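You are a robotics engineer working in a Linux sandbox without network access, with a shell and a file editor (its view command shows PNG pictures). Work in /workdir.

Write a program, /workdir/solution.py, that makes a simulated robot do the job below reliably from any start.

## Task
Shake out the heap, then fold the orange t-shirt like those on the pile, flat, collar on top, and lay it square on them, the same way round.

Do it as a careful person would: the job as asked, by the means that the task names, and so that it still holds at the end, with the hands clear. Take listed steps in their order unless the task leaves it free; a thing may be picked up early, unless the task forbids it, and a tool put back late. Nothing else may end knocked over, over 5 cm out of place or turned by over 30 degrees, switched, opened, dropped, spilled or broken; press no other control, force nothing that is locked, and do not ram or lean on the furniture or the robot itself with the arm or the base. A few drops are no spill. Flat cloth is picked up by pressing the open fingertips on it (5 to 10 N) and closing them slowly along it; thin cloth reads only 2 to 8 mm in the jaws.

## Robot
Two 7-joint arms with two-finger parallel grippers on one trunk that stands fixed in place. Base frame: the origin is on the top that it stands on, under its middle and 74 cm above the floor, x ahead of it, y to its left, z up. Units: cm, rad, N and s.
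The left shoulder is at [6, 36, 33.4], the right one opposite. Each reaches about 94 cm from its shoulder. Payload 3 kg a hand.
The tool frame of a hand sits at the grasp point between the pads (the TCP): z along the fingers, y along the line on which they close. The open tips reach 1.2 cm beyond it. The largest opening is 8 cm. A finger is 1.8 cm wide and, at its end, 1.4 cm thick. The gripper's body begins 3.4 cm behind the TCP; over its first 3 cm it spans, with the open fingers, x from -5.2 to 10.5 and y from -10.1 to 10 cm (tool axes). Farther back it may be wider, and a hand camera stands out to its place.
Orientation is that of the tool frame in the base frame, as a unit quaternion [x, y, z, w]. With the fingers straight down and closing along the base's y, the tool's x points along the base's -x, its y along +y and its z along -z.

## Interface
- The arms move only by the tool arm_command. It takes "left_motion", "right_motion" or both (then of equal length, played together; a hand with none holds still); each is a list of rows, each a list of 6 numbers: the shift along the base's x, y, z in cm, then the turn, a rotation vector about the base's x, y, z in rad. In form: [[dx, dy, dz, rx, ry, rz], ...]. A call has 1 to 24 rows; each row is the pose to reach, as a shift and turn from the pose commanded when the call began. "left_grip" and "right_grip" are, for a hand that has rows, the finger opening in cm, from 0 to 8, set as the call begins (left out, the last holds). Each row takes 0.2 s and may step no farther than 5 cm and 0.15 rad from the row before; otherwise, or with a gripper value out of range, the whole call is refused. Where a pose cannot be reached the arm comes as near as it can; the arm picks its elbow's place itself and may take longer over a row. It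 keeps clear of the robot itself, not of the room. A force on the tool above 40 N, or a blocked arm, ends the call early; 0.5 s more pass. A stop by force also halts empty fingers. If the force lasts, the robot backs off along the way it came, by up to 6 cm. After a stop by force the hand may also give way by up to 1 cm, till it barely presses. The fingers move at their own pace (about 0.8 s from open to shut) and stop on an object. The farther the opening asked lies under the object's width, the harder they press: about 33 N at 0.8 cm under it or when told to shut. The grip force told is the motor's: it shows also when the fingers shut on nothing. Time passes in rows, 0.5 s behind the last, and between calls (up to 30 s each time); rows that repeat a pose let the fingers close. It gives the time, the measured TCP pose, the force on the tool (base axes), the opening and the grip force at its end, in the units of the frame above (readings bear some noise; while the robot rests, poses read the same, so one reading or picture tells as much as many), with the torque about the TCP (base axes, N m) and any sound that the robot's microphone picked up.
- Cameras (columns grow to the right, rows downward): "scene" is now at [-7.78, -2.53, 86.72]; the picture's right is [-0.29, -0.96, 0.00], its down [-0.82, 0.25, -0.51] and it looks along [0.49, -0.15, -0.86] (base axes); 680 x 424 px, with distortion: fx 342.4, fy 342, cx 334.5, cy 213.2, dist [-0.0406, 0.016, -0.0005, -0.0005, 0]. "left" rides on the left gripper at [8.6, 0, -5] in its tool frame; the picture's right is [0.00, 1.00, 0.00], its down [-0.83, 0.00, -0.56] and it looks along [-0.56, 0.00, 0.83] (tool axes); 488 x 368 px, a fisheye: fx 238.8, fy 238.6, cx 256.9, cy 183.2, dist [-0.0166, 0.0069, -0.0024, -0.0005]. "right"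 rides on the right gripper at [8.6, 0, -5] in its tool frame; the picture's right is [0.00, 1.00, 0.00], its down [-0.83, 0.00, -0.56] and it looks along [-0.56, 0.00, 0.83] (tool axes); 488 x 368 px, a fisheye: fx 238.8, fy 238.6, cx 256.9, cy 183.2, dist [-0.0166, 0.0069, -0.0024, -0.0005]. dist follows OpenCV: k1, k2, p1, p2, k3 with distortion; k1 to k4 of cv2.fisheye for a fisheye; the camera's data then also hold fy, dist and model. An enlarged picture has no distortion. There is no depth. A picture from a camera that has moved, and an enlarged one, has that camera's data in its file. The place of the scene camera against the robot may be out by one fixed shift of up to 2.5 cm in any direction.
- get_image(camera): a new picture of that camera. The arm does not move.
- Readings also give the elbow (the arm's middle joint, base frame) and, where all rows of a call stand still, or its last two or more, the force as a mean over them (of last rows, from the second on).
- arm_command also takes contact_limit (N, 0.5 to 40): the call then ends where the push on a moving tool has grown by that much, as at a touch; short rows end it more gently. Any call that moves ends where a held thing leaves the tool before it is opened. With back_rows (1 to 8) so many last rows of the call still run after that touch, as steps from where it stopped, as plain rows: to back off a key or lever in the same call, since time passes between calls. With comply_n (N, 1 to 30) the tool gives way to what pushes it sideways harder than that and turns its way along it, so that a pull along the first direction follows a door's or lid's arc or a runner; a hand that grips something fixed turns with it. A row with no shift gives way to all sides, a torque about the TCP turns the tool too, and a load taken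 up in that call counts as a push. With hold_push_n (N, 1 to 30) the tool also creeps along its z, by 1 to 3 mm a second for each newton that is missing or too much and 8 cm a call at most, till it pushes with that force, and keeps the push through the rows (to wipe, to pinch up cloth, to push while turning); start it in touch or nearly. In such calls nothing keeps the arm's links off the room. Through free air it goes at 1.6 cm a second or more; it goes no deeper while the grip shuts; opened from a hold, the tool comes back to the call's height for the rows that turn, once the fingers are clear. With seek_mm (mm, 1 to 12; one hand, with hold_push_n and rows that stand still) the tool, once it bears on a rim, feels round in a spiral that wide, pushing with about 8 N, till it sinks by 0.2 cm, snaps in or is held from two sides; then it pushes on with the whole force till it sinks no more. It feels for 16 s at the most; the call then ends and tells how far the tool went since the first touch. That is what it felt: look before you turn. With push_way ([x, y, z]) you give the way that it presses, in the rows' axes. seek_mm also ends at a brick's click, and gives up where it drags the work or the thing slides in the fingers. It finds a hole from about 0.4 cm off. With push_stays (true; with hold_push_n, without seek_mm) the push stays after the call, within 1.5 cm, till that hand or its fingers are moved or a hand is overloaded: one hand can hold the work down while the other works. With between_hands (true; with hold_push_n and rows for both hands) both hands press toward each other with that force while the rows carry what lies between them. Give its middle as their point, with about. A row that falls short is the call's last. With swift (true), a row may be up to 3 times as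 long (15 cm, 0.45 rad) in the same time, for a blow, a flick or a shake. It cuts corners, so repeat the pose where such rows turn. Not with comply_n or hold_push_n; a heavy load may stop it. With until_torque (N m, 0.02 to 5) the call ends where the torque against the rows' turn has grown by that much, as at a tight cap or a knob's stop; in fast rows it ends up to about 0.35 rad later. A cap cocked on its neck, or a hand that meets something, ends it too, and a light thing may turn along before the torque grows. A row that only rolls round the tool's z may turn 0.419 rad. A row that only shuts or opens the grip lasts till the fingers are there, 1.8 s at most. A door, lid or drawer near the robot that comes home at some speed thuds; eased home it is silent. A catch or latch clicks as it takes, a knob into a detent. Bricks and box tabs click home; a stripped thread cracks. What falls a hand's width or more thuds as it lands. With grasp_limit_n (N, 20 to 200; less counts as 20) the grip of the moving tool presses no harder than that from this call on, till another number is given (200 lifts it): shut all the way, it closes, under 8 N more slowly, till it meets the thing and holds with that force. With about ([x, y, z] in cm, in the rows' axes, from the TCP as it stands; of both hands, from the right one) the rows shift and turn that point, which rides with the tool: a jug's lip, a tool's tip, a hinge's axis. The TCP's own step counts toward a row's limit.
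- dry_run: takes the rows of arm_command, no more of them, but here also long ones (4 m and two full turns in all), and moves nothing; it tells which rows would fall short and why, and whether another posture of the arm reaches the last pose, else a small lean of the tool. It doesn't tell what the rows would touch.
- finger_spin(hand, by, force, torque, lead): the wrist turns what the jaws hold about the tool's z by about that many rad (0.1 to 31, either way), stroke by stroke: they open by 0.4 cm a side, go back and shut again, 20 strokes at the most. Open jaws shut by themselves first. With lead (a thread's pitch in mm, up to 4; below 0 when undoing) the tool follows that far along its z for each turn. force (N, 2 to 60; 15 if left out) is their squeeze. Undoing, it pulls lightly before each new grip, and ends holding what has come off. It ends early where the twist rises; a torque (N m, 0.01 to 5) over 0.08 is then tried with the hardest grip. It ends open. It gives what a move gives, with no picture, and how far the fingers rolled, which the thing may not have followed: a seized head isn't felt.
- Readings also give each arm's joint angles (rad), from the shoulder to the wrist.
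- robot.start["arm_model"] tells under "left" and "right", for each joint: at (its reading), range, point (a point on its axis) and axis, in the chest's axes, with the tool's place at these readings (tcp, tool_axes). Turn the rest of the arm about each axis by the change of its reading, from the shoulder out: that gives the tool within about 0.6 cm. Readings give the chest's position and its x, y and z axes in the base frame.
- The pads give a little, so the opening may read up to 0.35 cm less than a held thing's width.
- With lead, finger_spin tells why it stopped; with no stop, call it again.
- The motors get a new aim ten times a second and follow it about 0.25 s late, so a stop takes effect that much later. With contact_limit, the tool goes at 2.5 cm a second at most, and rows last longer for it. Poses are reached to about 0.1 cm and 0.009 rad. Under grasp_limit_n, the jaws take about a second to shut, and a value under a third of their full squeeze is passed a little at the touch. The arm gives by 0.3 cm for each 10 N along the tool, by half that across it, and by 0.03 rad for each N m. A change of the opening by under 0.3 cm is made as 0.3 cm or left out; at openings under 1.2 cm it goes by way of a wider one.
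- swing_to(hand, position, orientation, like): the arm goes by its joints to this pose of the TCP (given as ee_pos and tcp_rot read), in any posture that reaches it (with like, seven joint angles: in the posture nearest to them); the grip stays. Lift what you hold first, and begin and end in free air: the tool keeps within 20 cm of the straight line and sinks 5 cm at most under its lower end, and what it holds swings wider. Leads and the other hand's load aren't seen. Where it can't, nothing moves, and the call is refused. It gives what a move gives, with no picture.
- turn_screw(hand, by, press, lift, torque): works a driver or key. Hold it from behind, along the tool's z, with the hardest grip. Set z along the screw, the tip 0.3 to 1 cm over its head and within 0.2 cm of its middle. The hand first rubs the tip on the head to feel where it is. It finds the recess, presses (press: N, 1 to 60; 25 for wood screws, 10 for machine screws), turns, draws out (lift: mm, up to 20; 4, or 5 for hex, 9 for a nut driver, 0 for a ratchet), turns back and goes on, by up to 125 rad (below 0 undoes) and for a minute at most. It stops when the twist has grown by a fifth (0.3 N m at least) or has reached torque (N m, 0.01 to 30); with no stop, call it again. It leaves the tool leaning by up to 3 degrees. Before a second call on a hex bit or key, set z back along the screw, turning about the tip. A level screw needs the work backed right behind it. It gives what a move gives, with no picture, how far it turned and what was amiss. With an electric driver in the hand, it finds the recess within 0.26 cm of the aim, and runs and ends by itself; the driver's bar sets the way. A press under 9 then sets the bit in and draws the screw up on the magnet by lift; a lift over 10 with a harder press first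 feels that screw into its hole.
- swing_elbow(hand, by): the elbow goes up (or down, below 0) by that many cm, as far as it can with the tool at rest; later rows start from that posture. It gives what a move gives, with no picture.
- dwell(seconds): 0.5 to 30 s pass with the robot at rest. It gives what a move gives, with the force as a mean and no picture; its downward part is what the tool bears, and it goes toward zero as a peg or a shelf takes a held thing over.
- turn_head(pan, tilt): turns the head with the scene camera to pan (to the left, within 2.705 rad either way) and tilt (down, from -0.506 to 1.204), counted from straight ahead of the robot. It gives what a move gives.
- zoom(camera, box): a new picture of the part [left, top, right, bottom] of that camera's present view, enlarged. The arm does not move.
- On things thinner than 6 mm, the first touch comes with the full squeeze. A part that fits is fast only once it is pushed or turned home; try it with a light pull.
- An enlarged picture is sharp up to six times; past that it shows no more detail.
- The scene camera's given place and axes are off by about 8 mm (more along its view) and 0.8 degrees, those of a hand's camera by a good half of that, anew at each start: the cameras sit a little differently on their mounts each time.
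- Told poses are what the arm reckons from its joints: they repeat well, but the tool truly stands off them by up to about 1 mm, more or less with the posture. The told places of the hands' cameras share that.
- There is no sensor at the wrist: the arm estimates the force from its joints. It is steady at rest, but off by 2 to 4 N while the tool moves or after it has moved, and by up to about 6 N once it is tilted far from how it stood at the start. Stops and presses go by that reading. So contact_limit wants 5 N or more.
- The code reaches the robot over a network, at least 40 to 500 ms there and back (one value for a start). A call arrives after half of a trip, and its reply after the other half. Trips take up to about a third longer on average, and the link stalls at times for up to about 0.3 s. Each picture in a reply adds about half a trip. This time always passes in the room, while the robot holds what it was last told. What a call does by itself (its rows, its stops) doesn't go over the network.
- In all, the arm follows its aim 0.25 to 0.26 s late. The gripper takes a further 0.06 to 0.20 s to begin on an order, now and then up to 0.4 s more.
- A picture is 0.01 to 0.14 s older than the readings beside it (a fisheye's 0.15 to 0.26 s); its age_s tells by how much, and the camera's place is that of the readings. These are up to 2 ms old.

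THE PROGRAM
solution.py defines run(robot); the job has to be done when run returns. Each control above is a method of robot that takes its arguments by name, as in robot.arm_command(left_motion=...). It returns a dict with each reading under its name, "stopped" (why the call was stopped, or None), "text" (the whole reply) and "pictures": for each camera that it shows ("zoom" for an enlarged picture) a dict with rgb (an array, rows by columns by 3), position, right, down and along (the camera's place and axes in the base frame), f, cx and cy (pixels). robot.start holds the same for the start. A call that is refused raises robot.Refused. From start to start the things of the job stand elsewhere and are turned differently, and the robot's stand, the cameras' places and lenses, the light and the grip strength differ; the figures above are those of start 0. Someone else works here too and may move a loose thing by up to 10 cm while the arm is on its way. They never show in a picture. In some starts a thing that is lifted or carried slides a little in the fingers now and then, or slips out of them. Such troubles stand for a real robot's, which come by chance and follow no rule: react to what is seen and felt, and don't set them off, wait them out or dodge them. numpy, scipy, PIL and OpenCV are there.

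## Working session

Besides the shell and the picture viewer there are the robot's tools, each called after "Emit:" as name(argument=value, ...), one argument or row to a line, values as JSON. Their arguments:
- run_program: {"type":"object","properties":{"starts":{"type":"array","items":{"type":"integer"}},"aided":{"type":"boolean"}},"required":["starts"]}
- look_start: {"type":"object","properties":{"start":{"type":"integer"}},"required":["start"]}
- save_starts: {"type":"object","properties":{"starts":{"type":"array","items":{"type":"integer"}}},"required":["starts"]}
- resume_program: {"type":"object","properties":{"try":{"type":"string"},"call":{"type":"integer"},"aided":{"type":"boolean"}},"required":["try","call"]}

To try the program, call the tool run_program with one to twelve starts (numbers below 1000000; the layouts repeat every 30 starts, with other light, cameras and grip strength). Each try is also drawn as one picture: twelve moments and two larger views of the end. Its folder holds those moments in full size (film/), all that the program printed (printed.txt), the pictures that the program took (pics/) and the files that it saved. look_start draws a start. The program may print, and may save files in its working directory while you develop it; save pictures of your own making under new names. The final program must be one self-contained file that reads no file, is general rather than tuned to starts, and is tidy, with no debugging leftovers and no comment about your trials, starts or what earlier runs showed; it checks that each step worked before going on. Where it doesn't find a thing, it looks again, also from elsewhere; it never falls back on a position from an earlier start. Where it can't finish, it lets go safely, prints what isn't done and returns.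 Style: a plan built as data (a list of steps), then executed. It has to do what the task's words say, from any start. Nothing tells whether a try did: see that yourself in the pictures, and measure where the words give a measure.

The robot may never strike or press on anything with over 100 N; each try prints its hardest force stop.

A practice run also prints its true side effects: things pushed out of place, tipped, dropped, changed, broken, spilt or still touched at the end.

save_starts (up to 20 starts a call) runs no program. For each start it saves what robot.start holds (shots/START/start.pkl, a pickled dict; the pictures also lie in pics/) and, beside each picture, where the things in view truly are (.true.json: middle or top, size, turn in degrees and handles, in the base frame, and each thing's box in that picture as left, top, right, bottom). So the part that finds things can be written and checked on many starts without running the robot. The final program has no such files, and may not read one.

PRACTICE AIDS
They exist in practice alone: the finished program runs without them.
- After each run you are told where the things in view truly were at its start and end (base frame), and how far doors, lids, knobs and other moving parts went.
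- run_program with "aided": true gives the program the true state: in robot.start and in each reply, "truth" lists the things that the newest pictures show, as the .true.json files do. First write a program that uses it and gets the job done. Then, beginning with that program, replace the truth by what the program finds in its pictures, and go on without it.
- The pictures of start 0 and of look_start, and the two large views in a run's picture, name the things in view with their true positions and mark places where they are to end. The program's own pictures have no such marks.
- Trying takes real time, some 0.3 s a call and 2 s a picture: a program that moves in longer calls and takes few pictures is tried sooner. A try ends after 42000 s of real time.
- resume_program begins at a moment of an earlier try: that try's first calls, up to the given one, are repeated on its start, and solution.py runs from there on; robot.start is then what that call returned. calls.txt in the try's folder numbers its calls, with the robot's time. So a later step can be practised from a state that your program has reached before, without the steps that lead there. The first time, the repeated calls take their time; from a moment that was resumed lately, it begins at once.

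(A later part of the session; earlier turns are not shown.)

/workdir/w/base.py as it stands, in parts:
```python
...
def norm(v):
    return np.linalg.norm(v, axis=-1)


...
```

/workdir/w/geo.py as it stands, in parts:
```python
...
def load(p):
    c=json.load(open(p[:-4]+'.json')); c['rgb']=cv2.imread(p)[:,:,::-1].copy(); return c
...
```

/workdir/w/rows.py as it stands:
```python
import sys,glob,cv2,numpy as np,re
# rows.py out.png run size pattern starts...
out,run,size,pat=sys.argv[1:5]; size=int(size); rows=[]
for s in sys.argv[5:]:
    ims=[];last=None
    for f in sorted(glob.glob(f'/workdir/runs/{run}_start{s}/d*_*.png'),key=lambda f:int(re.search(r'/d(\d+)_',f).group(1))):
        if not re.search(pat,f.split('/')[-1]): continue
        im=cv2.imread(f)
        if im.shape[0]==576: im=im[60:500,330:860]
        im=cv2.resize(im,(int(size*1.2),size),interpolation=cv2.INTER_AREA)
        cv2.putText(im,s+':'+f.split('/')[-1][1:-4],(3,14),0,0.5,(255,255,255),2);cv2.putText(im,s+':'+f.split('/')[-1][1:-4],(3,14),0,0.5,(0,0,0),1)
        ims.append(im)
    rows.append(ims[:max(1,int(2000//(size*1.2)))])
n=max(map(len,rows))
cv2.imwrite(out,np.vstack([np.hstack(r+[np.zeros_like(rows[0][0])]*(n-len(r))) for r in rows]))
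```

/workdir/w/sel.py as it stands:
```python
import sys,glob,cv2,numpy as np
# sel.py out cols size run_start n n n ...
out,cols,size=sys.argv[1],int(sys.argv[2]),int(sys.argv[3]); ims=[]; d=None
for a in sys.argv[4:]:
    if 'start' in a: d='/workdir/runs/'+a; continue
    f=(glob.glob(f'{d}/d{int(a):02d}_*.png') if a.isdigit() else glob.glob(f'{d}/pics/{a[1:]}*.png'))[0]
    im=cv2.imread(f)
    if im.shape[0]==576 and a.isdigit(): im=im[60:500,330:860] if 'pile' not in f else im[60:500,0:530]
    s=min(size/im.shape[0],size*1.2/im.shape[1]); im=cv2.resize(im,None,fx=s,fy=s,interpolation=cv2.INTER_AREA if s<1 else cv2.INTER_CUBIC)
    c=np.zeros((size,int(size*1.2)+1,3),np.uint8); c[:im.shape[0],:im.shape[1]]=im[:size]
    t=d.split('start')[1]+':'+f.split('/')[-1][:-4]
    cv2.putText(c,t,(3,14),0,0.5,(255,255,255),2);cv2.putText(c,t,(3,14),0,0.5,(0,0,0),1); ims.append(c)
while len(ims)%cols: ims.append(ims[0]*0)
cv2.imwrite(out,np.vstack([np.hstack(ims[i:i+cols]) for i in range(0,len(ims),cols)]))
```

View /tmp/a.png

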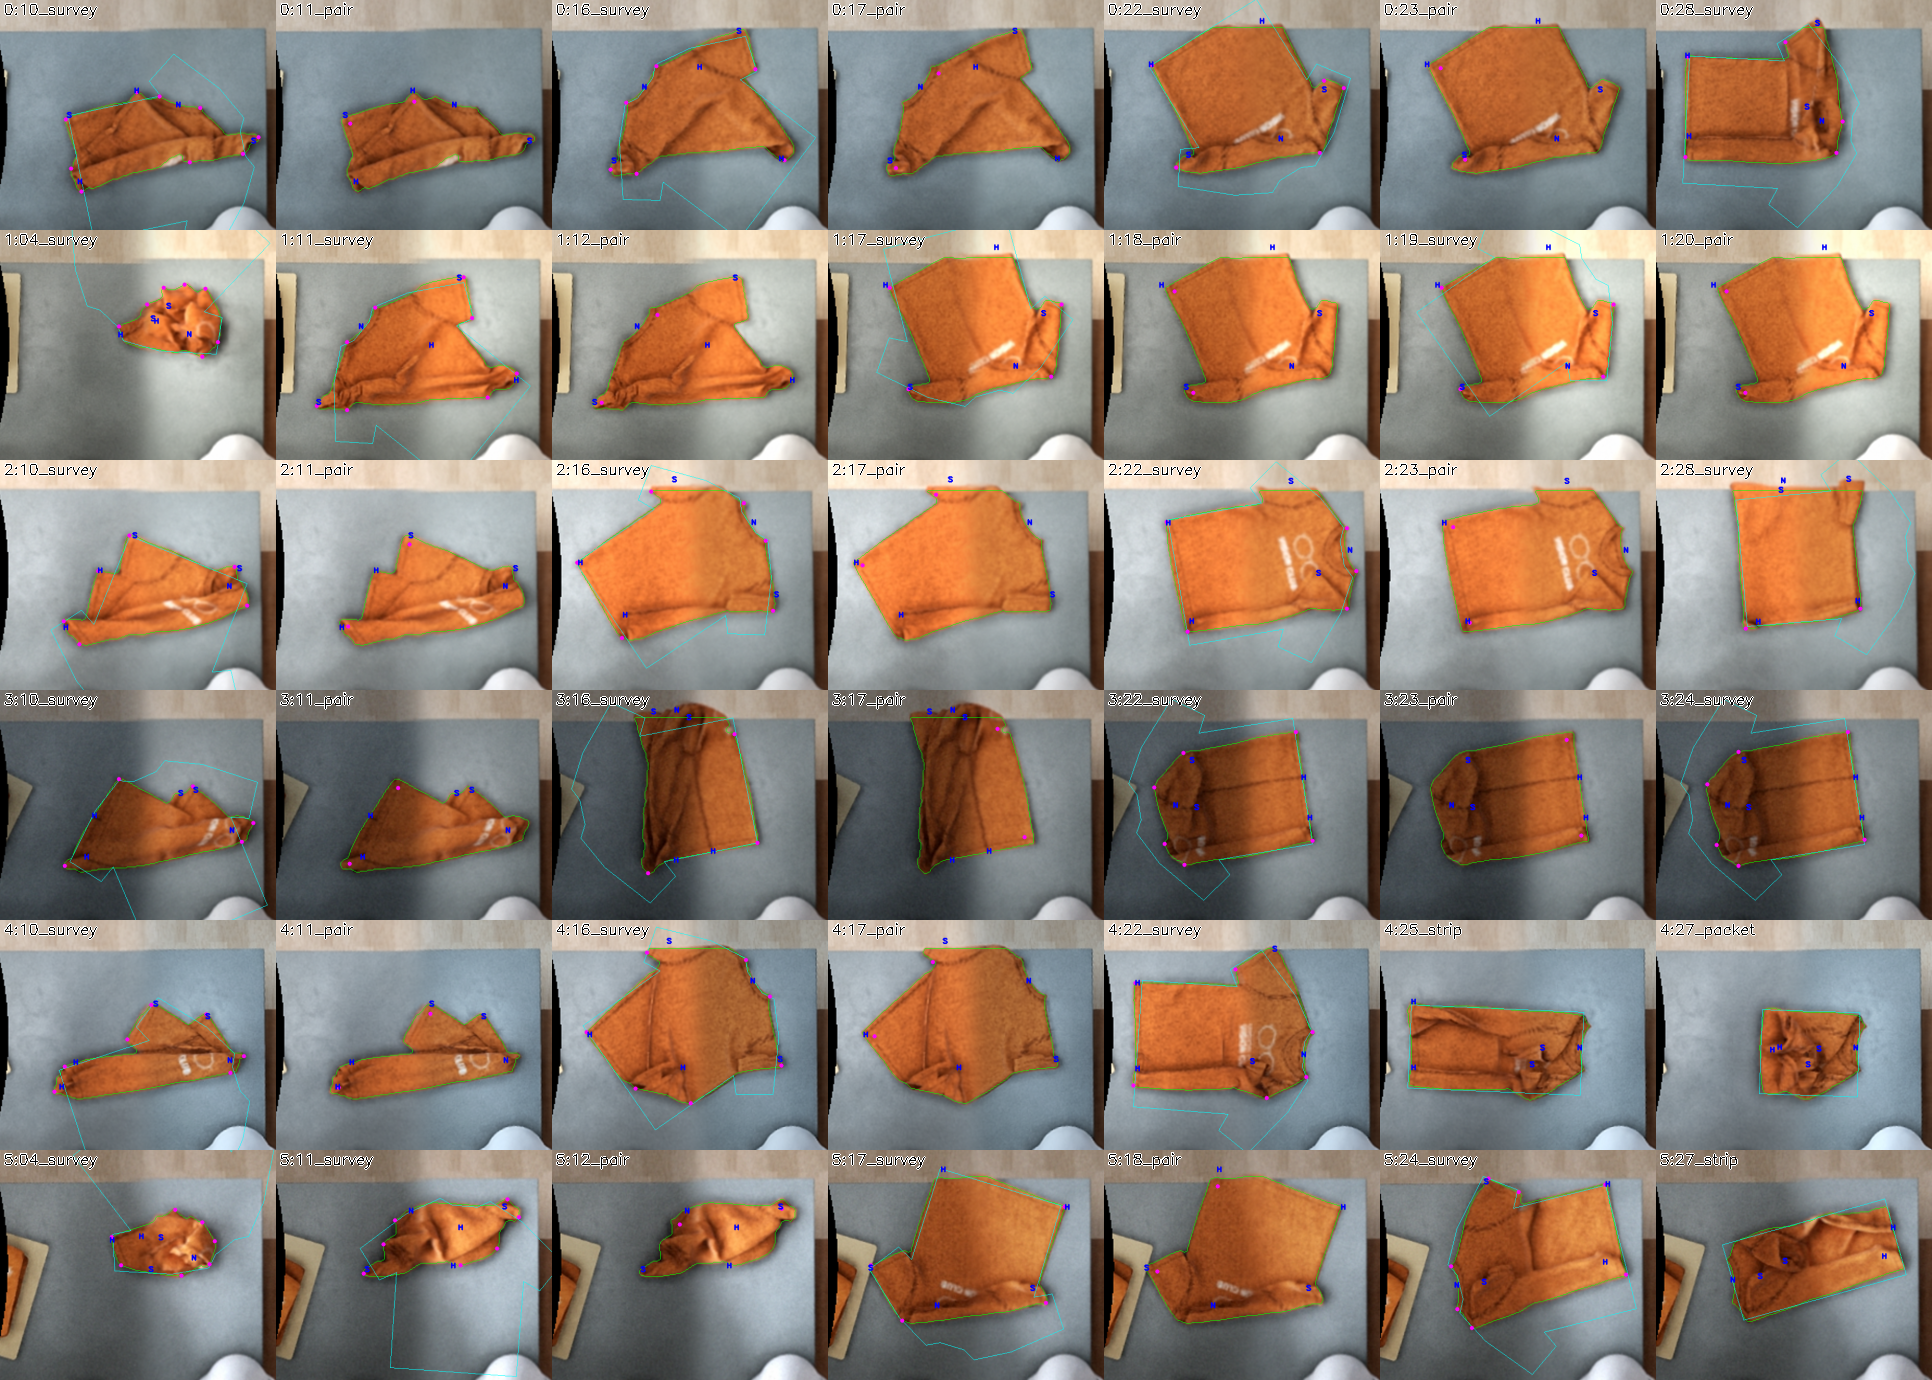

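View /workdir/runs/010_start4/film.png

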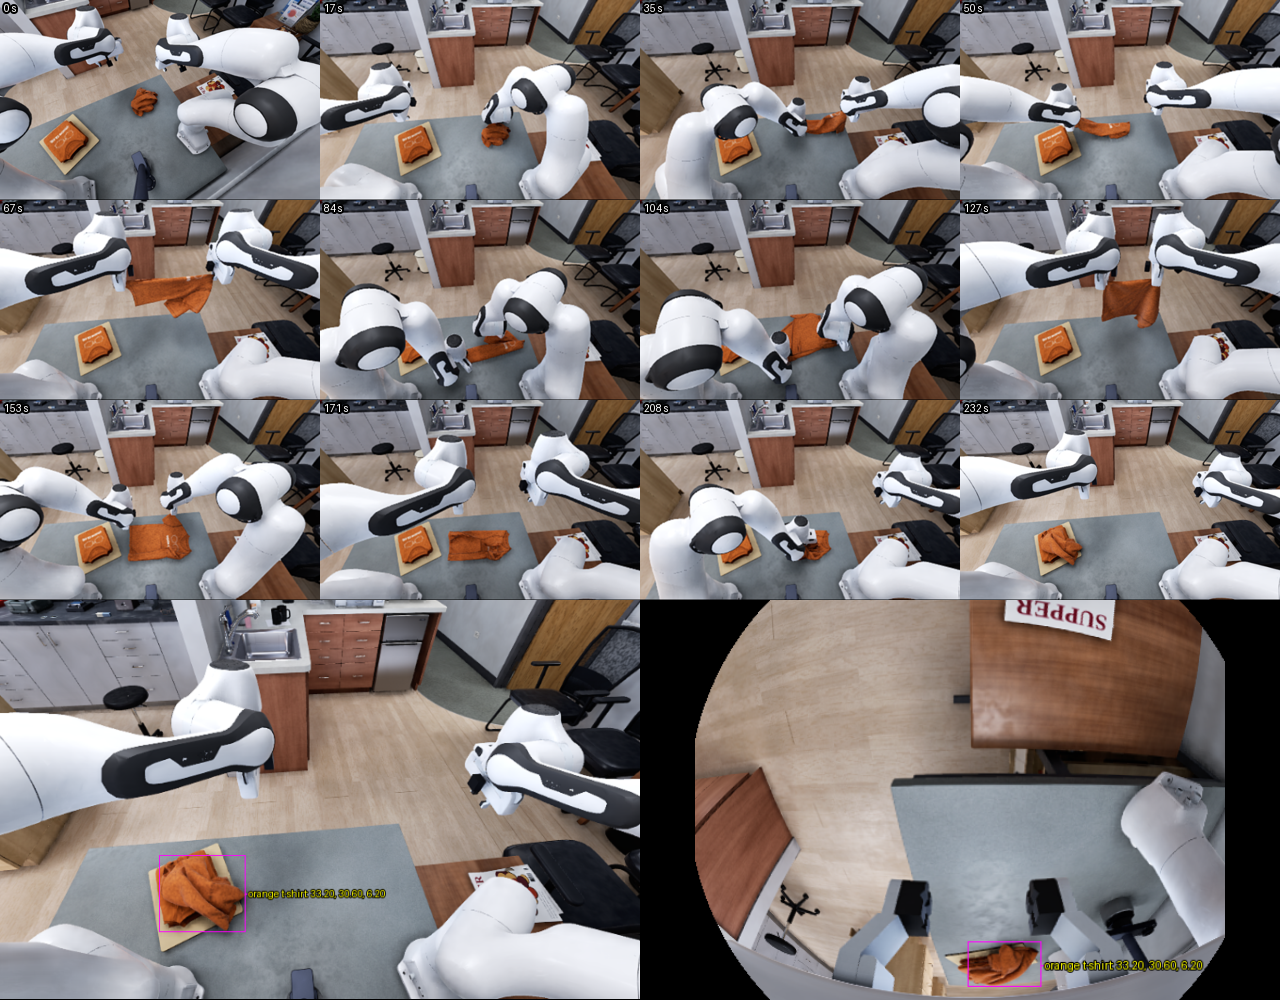

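```bash
cd /workdir; python3 w/sel.py /tmp/a.png 4 400 010_start4 20 22 25 p112 27 p127 p140 p149 010_start5 22 24 27; sed -n '/STEP fold_far/,$p' runs/010_start4/log.txt | cut -c1-190 | grep -v show | sed -e 's/F\[[^]]*\]//g'
```

```text
STEP fold_far_side
  t=152.5 l [44.99, 11.67, 14.03] w4.00  e17 q0.7 r [52.22, -17.88, 13.92] w4.00  e19 q-0.1 35s {'left_grip': 4.0, 'right_grip': 4.0} 
  t=155.4 l [45.0, 11.63, 1.8] w4.00  e28 q0.4 r [52.22, -17.94, 1.83] w4.00  e27 q-0.0 49s  
  t=156.7 l [45.08, 11.62, 1.5] w4.00  e28 q0.4 r [52.25, -17.9, 1.51] w4.00  e27 q-0.0 45s {'hold_push_n': 7} 
  t=162.4 l [45.08, 11.6, 1.51] w0.41  e28 q0.4 r [52.3, -17.86, 1.5] w0.39  e27 q-0.0 205s {'left_grip': 0.0, 'right_grip': 0.0, 'hold_push_n': 7} 
PINCH 0 {'left': ([45.0, 11.7], np.float64(2.9410882339705484), 0.41), 'right': ([52.2, -17.9], 3.5999999999999996, 0.39)}
FAR near_edge 10.5 {'left': (array([42.47054373, 11.89754262]), np.float64(2.5228621079485603)), 'right': (array([ 40.94367071, -17.10555249]), np.float64(11.285399680394262))}
  t=165.6 l [40.97, 12.01, 2.77] w0.39  e24 q-0.1 r [30.65, -16.45, 3.89] w0.37  e18 q-0.4 116s  
  t=166.9 l [40.95, 12.02, 2.75] w4.00  e24 q-0.1 r [30.63, -16.47, 3.81] w3.98  e18 q-0.4 41s {'left_grip': 4.0, 'right_grip': 4.0} 
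  t=170.4 l [35.0, 2.05, 42.03] w4.00  e-1 q0.6 r [35.94, -29.99, 41.97] w3.98  e-6 q-0.4 66s  
    T [[43.1, 12.9, 1.1], [27.3, 12.9, 1.5], [28.0, -15.6, 0.5], [32.1, -18.1, 2.4]] [32.0, -27.0, 0.2] 0.54 4.8
MEASURE strip [31.5 -7. ] -92 [19.9 41.4] fill 0.98
STEP fold_in_half
  t=174.5 l [32.27, 11.34, 13.98] w4.00  e3 q1.0 r [42.08, -54.97, 30.0] w3.98  e-5 q-1.0 19s {'left_grip': 4.0} 
  t=177.2 l [32.13, 10.29, 2.07] w4.00  e25 q0.4 r [42.07, -54.98, 30.0] w3.98  e-5 q-1.0 21s  
  t=178.6 l [32.12, 10.34, 1.52] w4.00  e25 q0.4 r [42.07, -54.97, 30.01] w3.98  e-5 q-1.0 41s {'hold_push_n': 7} 
  t=184.3 l [32.14, 10.29, 1.5] w0.30  e25 q0.4 r [42.07, -54.97, 30.01] w3.98  e-5 q-1.0 156s {'left_grip': 0.0, 'hold_push_n': 7} 
PINCH 0 {'left': ([32.1, 10.4], 2.4, 0.3)}
  t=187.7 l [30.89, -19.15, 4.78] w0.30  e26 q0.7 r [42.06, -54.98, 30.0] w3.98  e-5 q-1.0 125s  
  t=189.0 l [30.88, -19.14, 4.75] w4.00  e26 q0.7 r [42.07, -54.96, 30.0] w3.98  e-5 q-1.0 44s {'left_grip': 4.0} 
  t=192.9 l [35.0, 1.94, 42.07] w4.00  e22 q2.2 r [36.01, -29.99, 42.0] w3.98  e-6 q-0.4 59s  
SWING left
    T [[31.5, -6.9, 1.7], [32.2, -8.7, 2.3], [28.1, -15.6, 0.5], [31.8, -18.2, 1.9]] [32.0, -27.0, 0.2] 0.29 6.7
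MEASURE packet [ 30.7 -16. ] -92 [20.1 23.4] fill 0.95
STEP lay_on_pile
  t=201.1 l [36.96, 25.05, 39.99] w4.00  e-4 q0.0 r [42.05, -55.05, 30.0] w3.98  e-5 q-1.0 41s  
  t=202.7 l [48.04, 24.91, 39.97] w4.00  e5 q-0.1 r [42.05, -55.06, 30.0] w3.98  e-5 q-1.0 8s  
pile [35.2 35.9] 4.0 19.0 x 22.7 way 24 print 4.5
  t=206.4 l [30.94, -7.04, 13.94] w4.99  e14 q0.2 r [42.05, -55.04, 30.0] w3.98  e-5 q-1.0 16s {'left_grip': 5.0} 
  t=208.2 l [30.96, -7.68, 2.94] w4.99  e18 q0.1 r [42.05, -55.06, 29.99] w3.98  e-5 q-1.0 33s  
  t=209.9 l [31.0, -7.73, 2.43] w4.99  e19 q0.1 r [42.05, -55.05, 30.0] w3.98  e-5 q-1.0 68s {'hold_push_n': 7} 
  t=212.4 l [31.05, -7.72, 2.14] w0.39  e19 q0.1 r [42.05, -55.05, 30.0] w3.98  e-5 q-1.0 94s {'left_grip': 0.0, 'hold_push_n': 7} 
PINCH 0 {'left': ([30.9, -7.7], 2.6999999999999997, 0.39)}
  t=218.0 l [27.12, 29.28, 27.11] w0.39  e-8 q-0.2 r [42.06, -55.05, 29.99] w3.98  e-5 q-1.0 152s  
  t=218.8 l [27.0, 32.26, 27.23] w0.39  e-8 q-0.2 r [42.04, -55.06, 30.0] w3.98  e-5 q-1.0 30s  
    T [[26.2, 33.5, 26.6], [26.2, 32.8, 26.3], [22.8, 16.2, 4.5], [30.3, 17.9, 0.9]] [35.5, 23.2, 4.6] 0.15 28.2
  t=222.3 l [41.61, 38.76, 7.53] w0.39  e21 q-0.3 r [42.05, -55.05, 29.99] w3.98  e-5 q-1.0 113s  
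  t=223.6 l [41.62, 38.81, 7.5] w4.97  e21 q-0.3 r [42.05, -55.05, 29.99] w3.98  e-5 q-1.0 34s {'left_grip': 5.0} 
  t=226.7 l [36.93, 24.98, 39.96] w4.95  e-5 q0.1 r [42.04, -55.06, 29.99] w3.98  e-5 q-1.0 60s  
    T [[41.8, 40.7, 6.6], [41.1, 39.4, 6.9], [31.9, 17.4, 0.9], [27.5, 19.7, 0.9]] [35.0, 23.4, 2.6] 0.25 10.7
  t=229.0 l [47.99, 24.97, 39.94] w4.95  e4 q0.0 r [42.04, -55.05, 30.01] w3.98  e-5 q-1.0 10s  
pile [33.8 32.5] 8.0 21.1 x 28.6 way 27 print 0.9
  t=231.7 l [45.06, 8.05, 39.93] w4.95  e6 q0.1 r [42.04, -55.03, 30.01] w3.98  e-5 q-1.0 14s  
```

View /tmp/a.png

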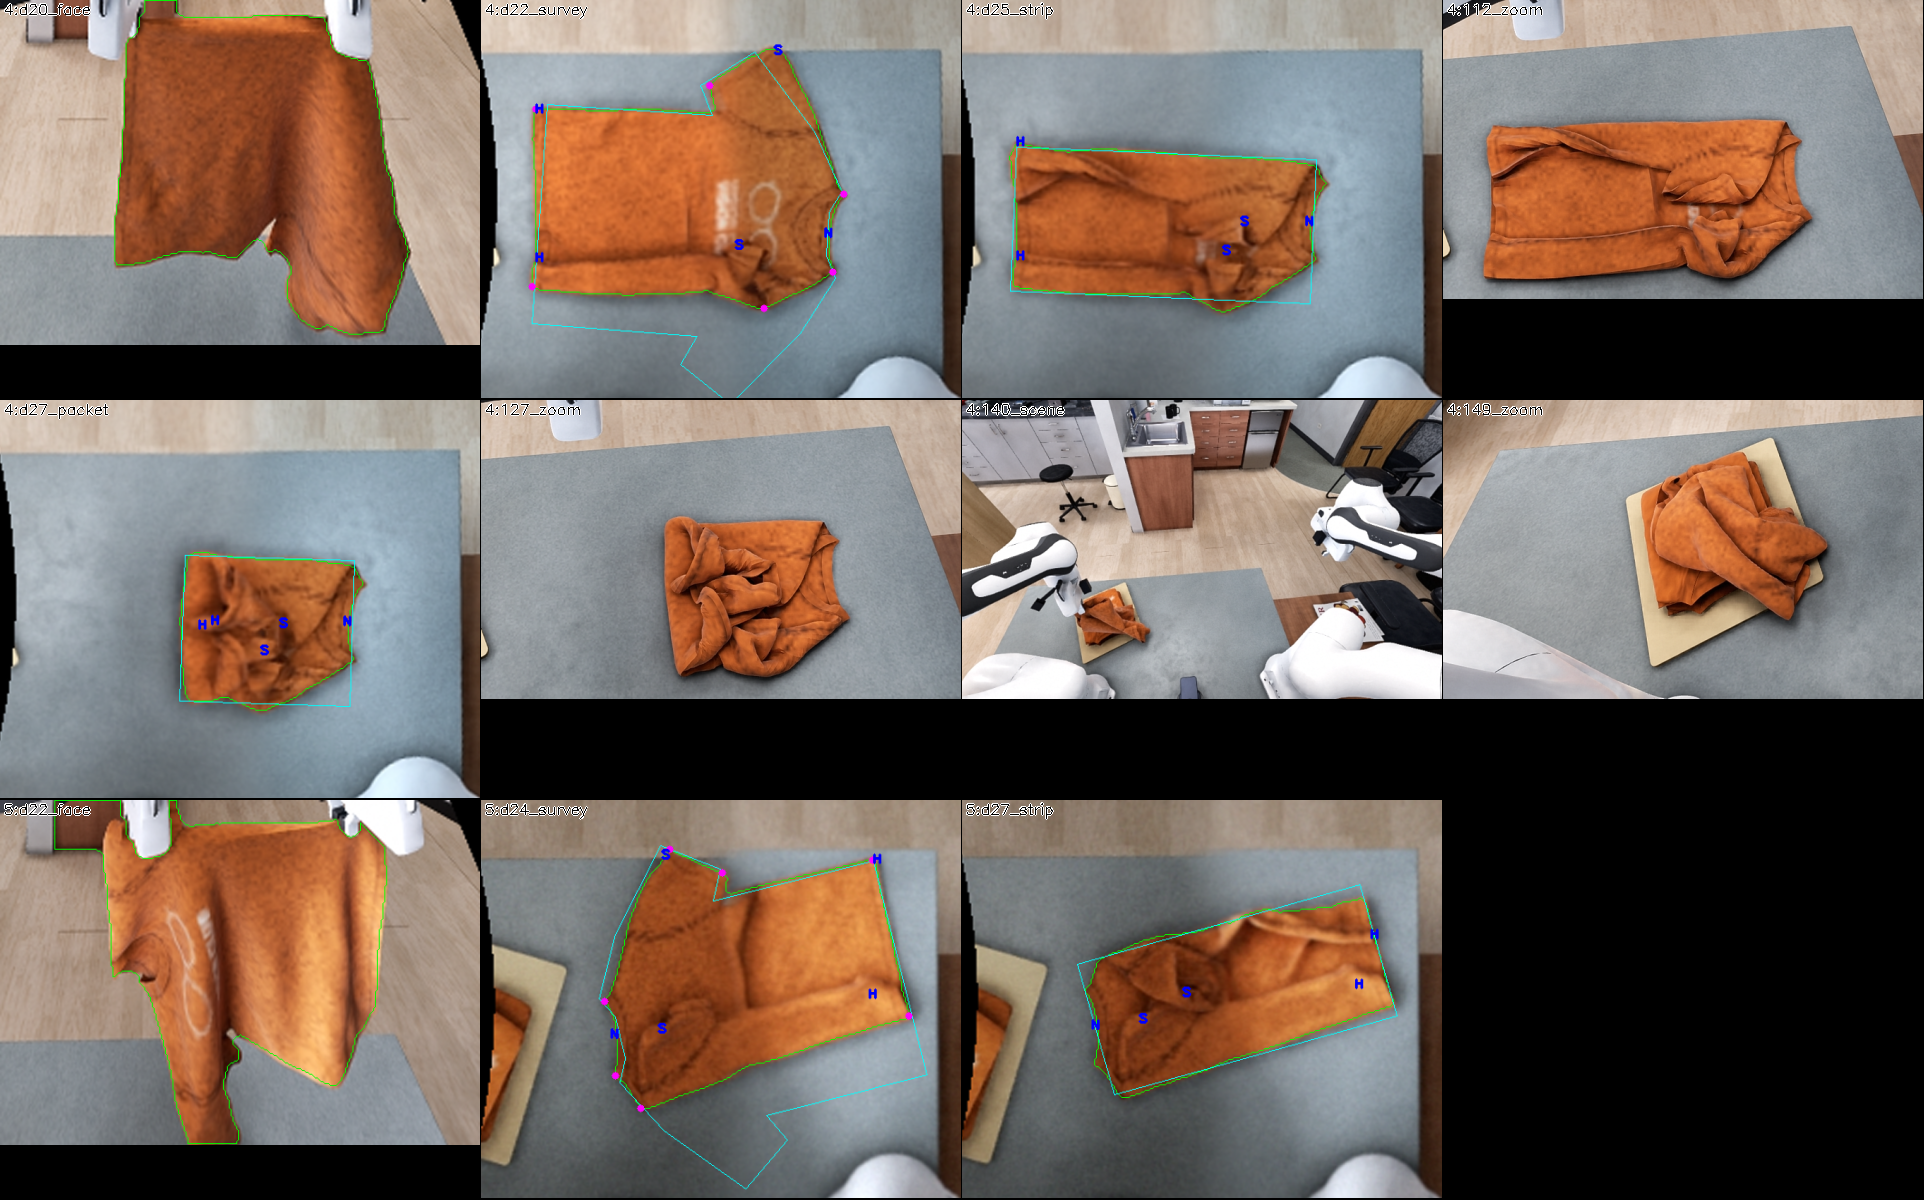

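```bash
cd /workdir; ls runs/010_start5/pics | grep zoom.png | tail -2; python3 w/sel.py /tmp/a.png 3 520 010_start5 p$(ls runs/010_start5/pics | grep zoom.png | tail -1 | cut -c1-3) 010_start4 p112 p129; sed -n '/FACE/,$p' runs/010_start5/log.txt | cut -c1-200 | grep -v show | sed -e 's/F\[[^]]*\]//g'; python3 - <<'E'
import json,glob,numpy as np
for i in range(30):
    T=json.load(open(glob.glob(f'/workdir/shots/{i}/pics/*scene.true.json')[0]))
    T=T if isinstance(T,list) else T.get('things',T)
    p=[t for t in T if t['name'].startswith('folded')]
    if not p: print(i,'none'); continue
    p=max(p,key=lambda t:t['middle'][2]); a=np.radians(p.get('turn',p.get('turn_deg',0))-90) if True else 0
    if i==0: print(p)
    w=np.array([np.cos(a),np.sin(a)]); n=np.array([-w[1],w[0]]); m=np.array(p['middle'][:2]); L=m-11.4*w+7*n
    print(i,m,'%.0f'%np.degrees(a),L.round(0),'r=%.0f'%np.linalg.norm(L-(6,36)),end=' | ')
E
grep -h -i "row" runs/00[478]*/log.txt runs/00[478]*/printed.txt | cut -c1-400 | sort | uniq | head -12
```

```text
109_zoom.png
128_zoom.png
FACE hanging 13.2 laid 0.0
  t=181.1 l [32.1, -4.35, 3.2] w0.38  e21 q0.2 r [35.19, -31.33, 2.87] w0.41  e21 q0.1 102s  
  t=182.4 l [32.11, -4.34, 3.1] w3.98  e21 q0.2 r [35.12, -31.39, 2.86] w4.01  e21 q0.1 37s {'left_grip': 4.0, 'right_grip': 4.0} 
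  t=185.3 l [34.95, 2.12, 42.09] w3.98  e4 q-0.1 r [35.99, -30.04, 41.96] w4.01  e-12 q0.2 32s  
    T [[54.4, -33.7, 0.7], [35.8, -33.1, 0.6], [31.1, -4.1, 0.5], [55.0, -4.6, 0.9]] [30.3, 2.5, 0.2] 0.69 3.1
ROUND t=185 area 0.75 matched 87 spilt 0
folded? band 1.00 edge [ 7.1  7.5  8.2  9.3 10.1]
STEP fold_far_side
  t=188.2 l [53.37, -6.17, 13.96] w3.98  e22 q-0.1 r [52.58, -31.86, 14.02] w4.01  e18 q0.1 12s {'left_grip': 4.0, 'right_grip': 4.0} 
  t=190.3 l [53.65, -6.37, 1.79] w3.98  e26 q-0.1 r [52.61, -32.21, 1.81] w4.01  e27 q0.1 21s  
  t=191.6 l [53.7, -6.4, 1.52] w3.96  e26 q-0.1 r [52.59, -32.2, 1.44] w4.01  e28 q0.1 30s {'hold_push_n': 7} 
  t=197.3 l [53.82, -6.46, 1.48] w0.29  e26 q-0.1 r [52.63, -32.17, 1.48] w0.31  e28 q0.1 136s {'left_grip': 0.0, 'right_grip': 0.0, 'hold_push_n': 7} 
PINCH 0 {'left': ([53.6, -6.3], 2.5, 0.29), 'right': ([52.6, -32.2], np.float64(2.1400934559032696), 0.31)}
FAR near_edge 8.9 {'left': (array([43.49711037, -8.87369522]), np.float64(10.46007814069036)), 'right': (array([ 47.94337069, -33.32037612]), np.float64(4.775840517254047))}
  t=200.2 l [34.28, -11.06, 3.9] w0.29  e13 q-0.3 r [44.34, -34.24, 2.74] w0.31  e25 q0.0 69s  
  t=201.5 l [34.28, -11.03, 3.89] w4.01  e13 q-0.3 r [44.35, -34.24, 2.75] w4.01  e25 q0.0 32s {'left_grip': 4.0, 'right_grip': 4.0} 
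  t=204.8 l [34.98, 2.04, 42.02] w4.01  e6 q-0.2 r [35.97, -30.0, 41.95] w4.01  e-12 q0.4 39s  
    T [[44.0, -35.9, 1.7], [37.2, -33.8, 0.6], [32.4, -4.1, 0.5], [36.0, -10.1, 1.9]] [31.5, 2.5, 0.2] 0.5 5.6
MEASURE strip [ 36.4 -17.1] 106 [18.8 40.5] fill 0.97
STEP fold_in_half
END a grip is out of reach
0 none
1 none
2 none
3 none
4 none
5 none
6 none
7 none
8 none
9 none
10 none
11 none
12 none
13 none
14 none
15 none
16 none
17 none
18 none
19 none
20 none
21 none
22 none
23 none
24 none
25 none
26 none
27 none
28 none
29 none
  t=14.6 l [20.62, 3.88, 4.05] w8.00 F[-0.6, -0.4, -2.2] r [20.54, -25.84, 3.9] w8.00 F[0.8, 2.8, 0.3] stopped in row 3 (right hand): the arm was blocked (upper arm on something outside); the commanded pose is now the measured one 50s 
  t=16.1 l [20.59, 3.97, 4.01] w8.00 F[0.1, 0.4, -1.8] r [22.08, -26.0, 3.96] w8.00 F[-2.2, -0.4, -0.8] stopped in row 3 (right hand): the arm was blocked (upper arm on something outside); the commanded pose is now the measured one 49s 
  t=22.2 l [34.49, 3.18, 9.13] w8.00 F[-0.6, 0.7, -1.2] r [24.76, -6.57, 8.81] w8.00 F[0.0, 0.2, -0.9] stopped in row 3 (right hand): the arm was blocked (upper arm on something outside); the commanded pose is now the measured one 3s 
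  t=23.0 l [34.61, 2.64, 9.2] w8.00 F[-0.7, 0.8, -1.2] r [24.91, -6.85, 8.87] w8.00 F[0.8, 0.3, 0.4] stopped in row 2 (right hand): the arm was blocked (upper arm on something outside); the commanded pose is now the measured one 2s 
  t=23.8 l [34.72, 2.41, 9.17] w8.00 F[0.3, 0.4, -0.3] r [24.96, -6.97, 8.87] w8.00 F[0.2, -0.2, 1.0] stopped in row 2 (right hand): the arm was blocked (upper arm on something outside); the commanded pose is now the measured one 2s 
  t=26.1 l [34.98, 2.13, 9.31] w8.00 F[0.0, -0.2, -1.0] r [25.21, -7.14, 8.98] w8.00 F[1.2, 1.8, 0.7] stopped in row 2 (right hand): the arm was blocked (upper arm on something outside); the commanded pose is now the measured one 5s 
  t=42.0 l [40.54, -19.85, 11.05] w8.00 F[-0.4, 1.4, -1.3] r [27.61, -19.93, 10.95] w8.00 F[0.1, 0.9, 0.7] stopped in row 3 (right hand): the arm was blocked (upper arm on something outside); the commanded pose is now the measured one 8s 
  t=43.4 l [40.35, -21.82, 11.13] w8.00 F[-0.7, 0.1, -1.2] r [27.45, -21.36, 10.84] w8.00 F[0.8, 0.7, 0.6] stopped in row 2 (right hand): the arm was blocked; the commanded pose is now the measured one 4s 
  t=44.1 l [40.44, -19.77, 11.12] w8.00 F[0.6, 1.3, -2.5] r [27.47, -19.75, 10.87] w8.00 F[-0.9, -0.3, 1.2] stopped in row 3 (right hand): the arm was blocked; the commanded pose is now the measured one 11s 
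  t=44.2 l [40.47, -21.48, 11.06] w8.00 F[0.6, 0.4, -1.4] r [27.54, -21.24, 10.85] w8.00 F[-0.8, 0.3, 0.8] stopped in row 2 (right hand): the arm was blocked (upper arm on something outside); the commanded pose is now the measured one 2s 
  t=45.0 l [40.3, -21.58, 11.14] w8.00 F[-0.7, 1.5, -0.8] r [27.44, -21.25, 10.75] w8.00 F[-0.2, 1.1, 0.1] stopped in row 1 (right hand): the arm was blocked (upper arm on something outside); the commanded pose is now the measured one 2s 
  t=45.4 l [40.52, -21.61, 11.1] w8.00 F[-1.2, -0.9, -2.1] r [27.35, -21.21, 10.85] w8.00 F[-0.1, 0.9, -1.0] stopped in row 2 (right hand): the arm was blocked; the commanded pose is now the measured one 3s 
```

View /tmp/a.png

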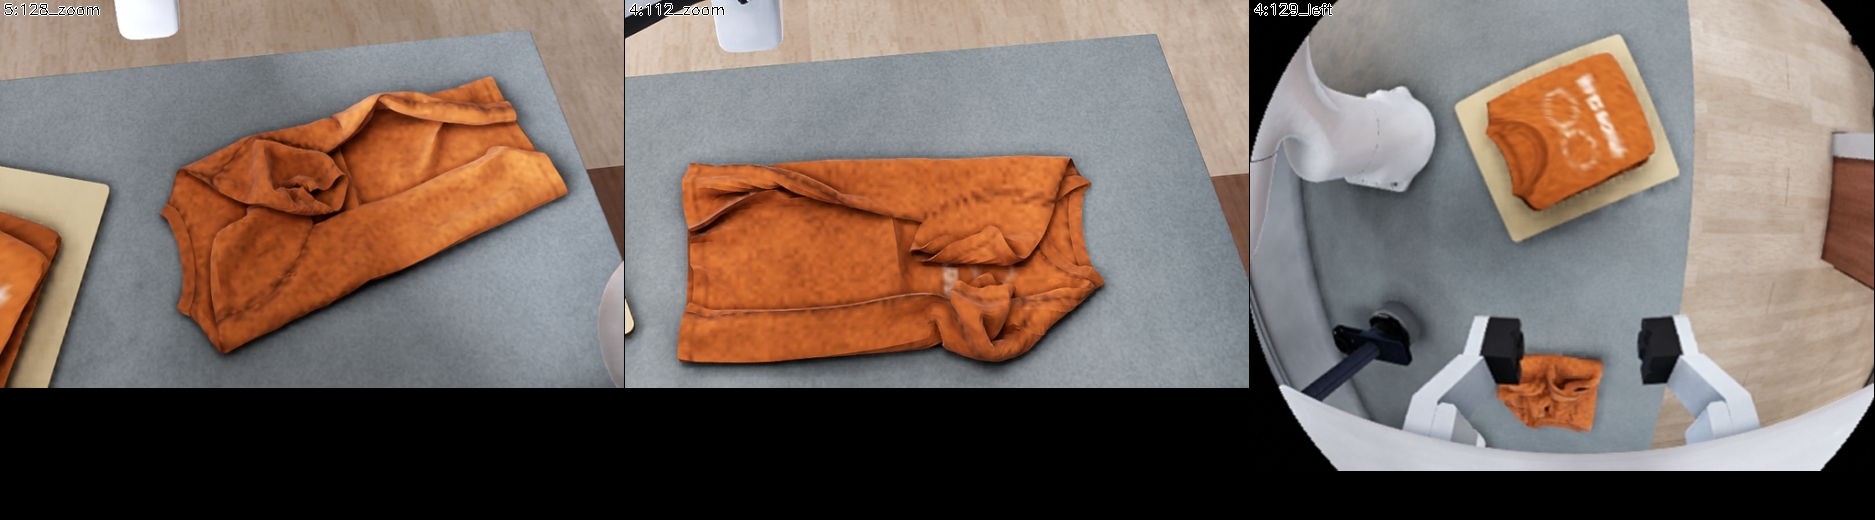

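```bash
cd /workdir/runs; for s in 1 6 13 15 3 7; do echo "== $s"; grep -B3 -E "TROUBLE (a hand|stopped|the cloth)" 010_start$s/log.txt | grep -v show | sed -e 's/F\[[^]]*\]//g' -e 's/np.float64//g'| cut -c1-170 | awk '!/^--/' | (head -4; [ $s = 13 ] && tail -4); done; for s in 2 5; do grep -B2 "limit at" 010_start$s/log.txt | cut -c1-210; done; cd ..; python3 w/rows.py /tmp/a.png 010 190 'face' 0 2 3 4 7 9 13 15 20;  python3 w/rows.py /tmp/b.png 010 200 'heap|trail' 0 1 2 3 5 6 9 13
```

```text
== 1
  t=130.1 l [29.46, 0.65, 28.08] w4.03  e4 q0.1 r [42.45, -11.64, 26.86] w4.00  e24 q-1.3 16s {'left_grip': 4.0, 'right_grip': 4.0} 
  OFF {'left': [24.0, -1.0, 14.0, 11.0, 0.0, 0.0], 'right': [48.0, 4.0, 14.0, 191.0, 0.0, 0.0]}
TROUBLE a hand fell short of its pose
  t=141.8 l [28.6, 0.55, 25.97] w4.03  e5 q0.1 r [43.38, -9.16, 24.75] w4.00  e27 q-1.4 23s {'left_grip': 4.0, 'right_grip': 4.0} 
== 6
  t=154.0 l [26.89, 0.19, 23.9] w3.96  e4 q0.2 r [43.01, -8.57, 22.62] w4.04  e26 q-1.4 47s {'left_grip': 4.0, 'right_grip': 4.0} 
  OFF {'left': [22.0, -1.0, 14.0, 4.0, 0.0, 0.0], 'right': [46.0, 1.0, 14.0, 184.0, 0.0, 0.0]}
TROUBLE a hand fell short of its pose
  t=167.3 l [26.88, 0.16, 23.82] w3.96  e4 q0.2 r [43.2, -8.66, 22.61] w4.04  e26 q-1.4 36s {'left_grip': 4.0, 'right_grip': 4.0} 
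== 13
  t=122.3 l [42.16, -14.64, 28.8] w4.02  e18 q0.7 r [31.29, -30.62, 26.89] w3.98  e-10 q0.7 10s {'left_grip': 4.0, 'right_grip': 4.0} 
  OFF {'left': [50.0, -33.0, 14.0, -185.0, 26.0, -2.0], 'right': [27.0, -31.0, 14.0, -5.0, -24.0, 1.0]}
TROUBLE a hand fell short of its pose
options [(9.7, 'left')] neck 0.96 face_down False
== 15
  t=158.4 l [44.56, -22.93, 22.82] w4.03  e16 q-0.1 r [29.5, -30.13, 21.9] w3.95  e-5 q-0.3 17s {'left_grip': 4.0, 'right_grip': 4.0} 
  OFF {'left': [49.0, -34.0, 14.0, -191.0, 26.0, -5.0], 'right': [27.0, -30.0, 14.0, -11.0, -25.0, 2.0]}
TROUBLE a hand fell short of its pose
  t=168.1 l [27.2, 2.35, 23.82] w4.03  e-1 q0.6 r [42.52, -5.2, 22.58] w3.95  e30 q-1.4 18s {'left_grip': 4.0, 'right_grip': 4.0} 
== 3
  t=150.8 l [49.73, -21.8, 16.37] w4.00  e31 q0.8 r [28.33, -27.61, 15.98] w3.96  e-5 q0.9 22s {'left_grip': 4.0, 'right_grip': 4.0} stopped in row 11 (left hand): the ar
TROUBLE stopped in row 11 (left hand): the arm was blocked (arm near the other arm); the commanded pose is now the measured one
  t=164.1 l [49.18, -21.37, 16.59] w4.00  e32 q0.9 r [28.6, -27.6, 16.66] w3.96  e-6 q0.9 33s {'left_grip': 4.0, 'right_grip': 4.0} stopped in row 11 (left hand): the arm
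TROUBLE stopped in row 11 (left hand): the arm was blocked (arm near the other arm); the commanded pose is now the measured one
== 7
PINCH 0 {'left': ([23.8, 4.4], 2.2, 0.57), 'right': ([38.1, -18.5], 2.2, 0.44)}
  t=91.4 l [43.98, 0.61, 45.79] w0.55  e11 q-0.6 r [43.9, -26.53, 45.86] w0.40  e-3 q0.7 107s  
  t=94.5 l [43.95, 5.69, 45.92] w0.55  e10 q-0.6 r [44.05, -31.68, 45.97] w0.00  e-2 q0.7 82s {'contact_limit': 6} stopped in row 6 (left hand): the force on the tool cha
TROUBLE the cloth slipped from the fingers
  show 19 close
  t=121.9 l [37.51, 12.59, 1.86] w4.00 F[0.2, -1.0, -1.7] e22 q0.1 r [52.88, -9.87, 1.84] w4.00 F[0.3, -0.6, 1.5] e29 q0.2 14s  
  t=123.4 l [37.57, 12.52, 1.52] w4.00 F[1.1, 1.8, 1.0] e22 q0.1 r [52.82, -9.88, 1.48] w4.00 F[-1.1, 0.1, 2.1] e29 q0.2 32s {'hold_push_n': 7} stopped in row 3 (left hand): the force on the tool passed its lim
    T [[43.9, -41.4, 45.7], [42.4, -13.9, 28.2], [44.1, 17.4, 44.7], [41.9, -21.2, 17.8]] [41.4, 1.8, 26.3] 0.18 46.5
  show 10 face
  t=94.0 l [33.96, 18.29, 6.14] w0.36 F[-1.0, -2.1, 0.4] e16 q-0.0 r [44.19, -38.41, 5.44] w0.17 F[-0.1, 2.8, 0.2] e20 q0.4 145s  stopped in row 20 (left hand): the force on the tool passed its limit at 50 N (t
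TROUBLE stopped in row 20 (left hand): the force on the tool passed its limit at 50 N (the readings are from after the stop); the commanded pose is now the measured one
```

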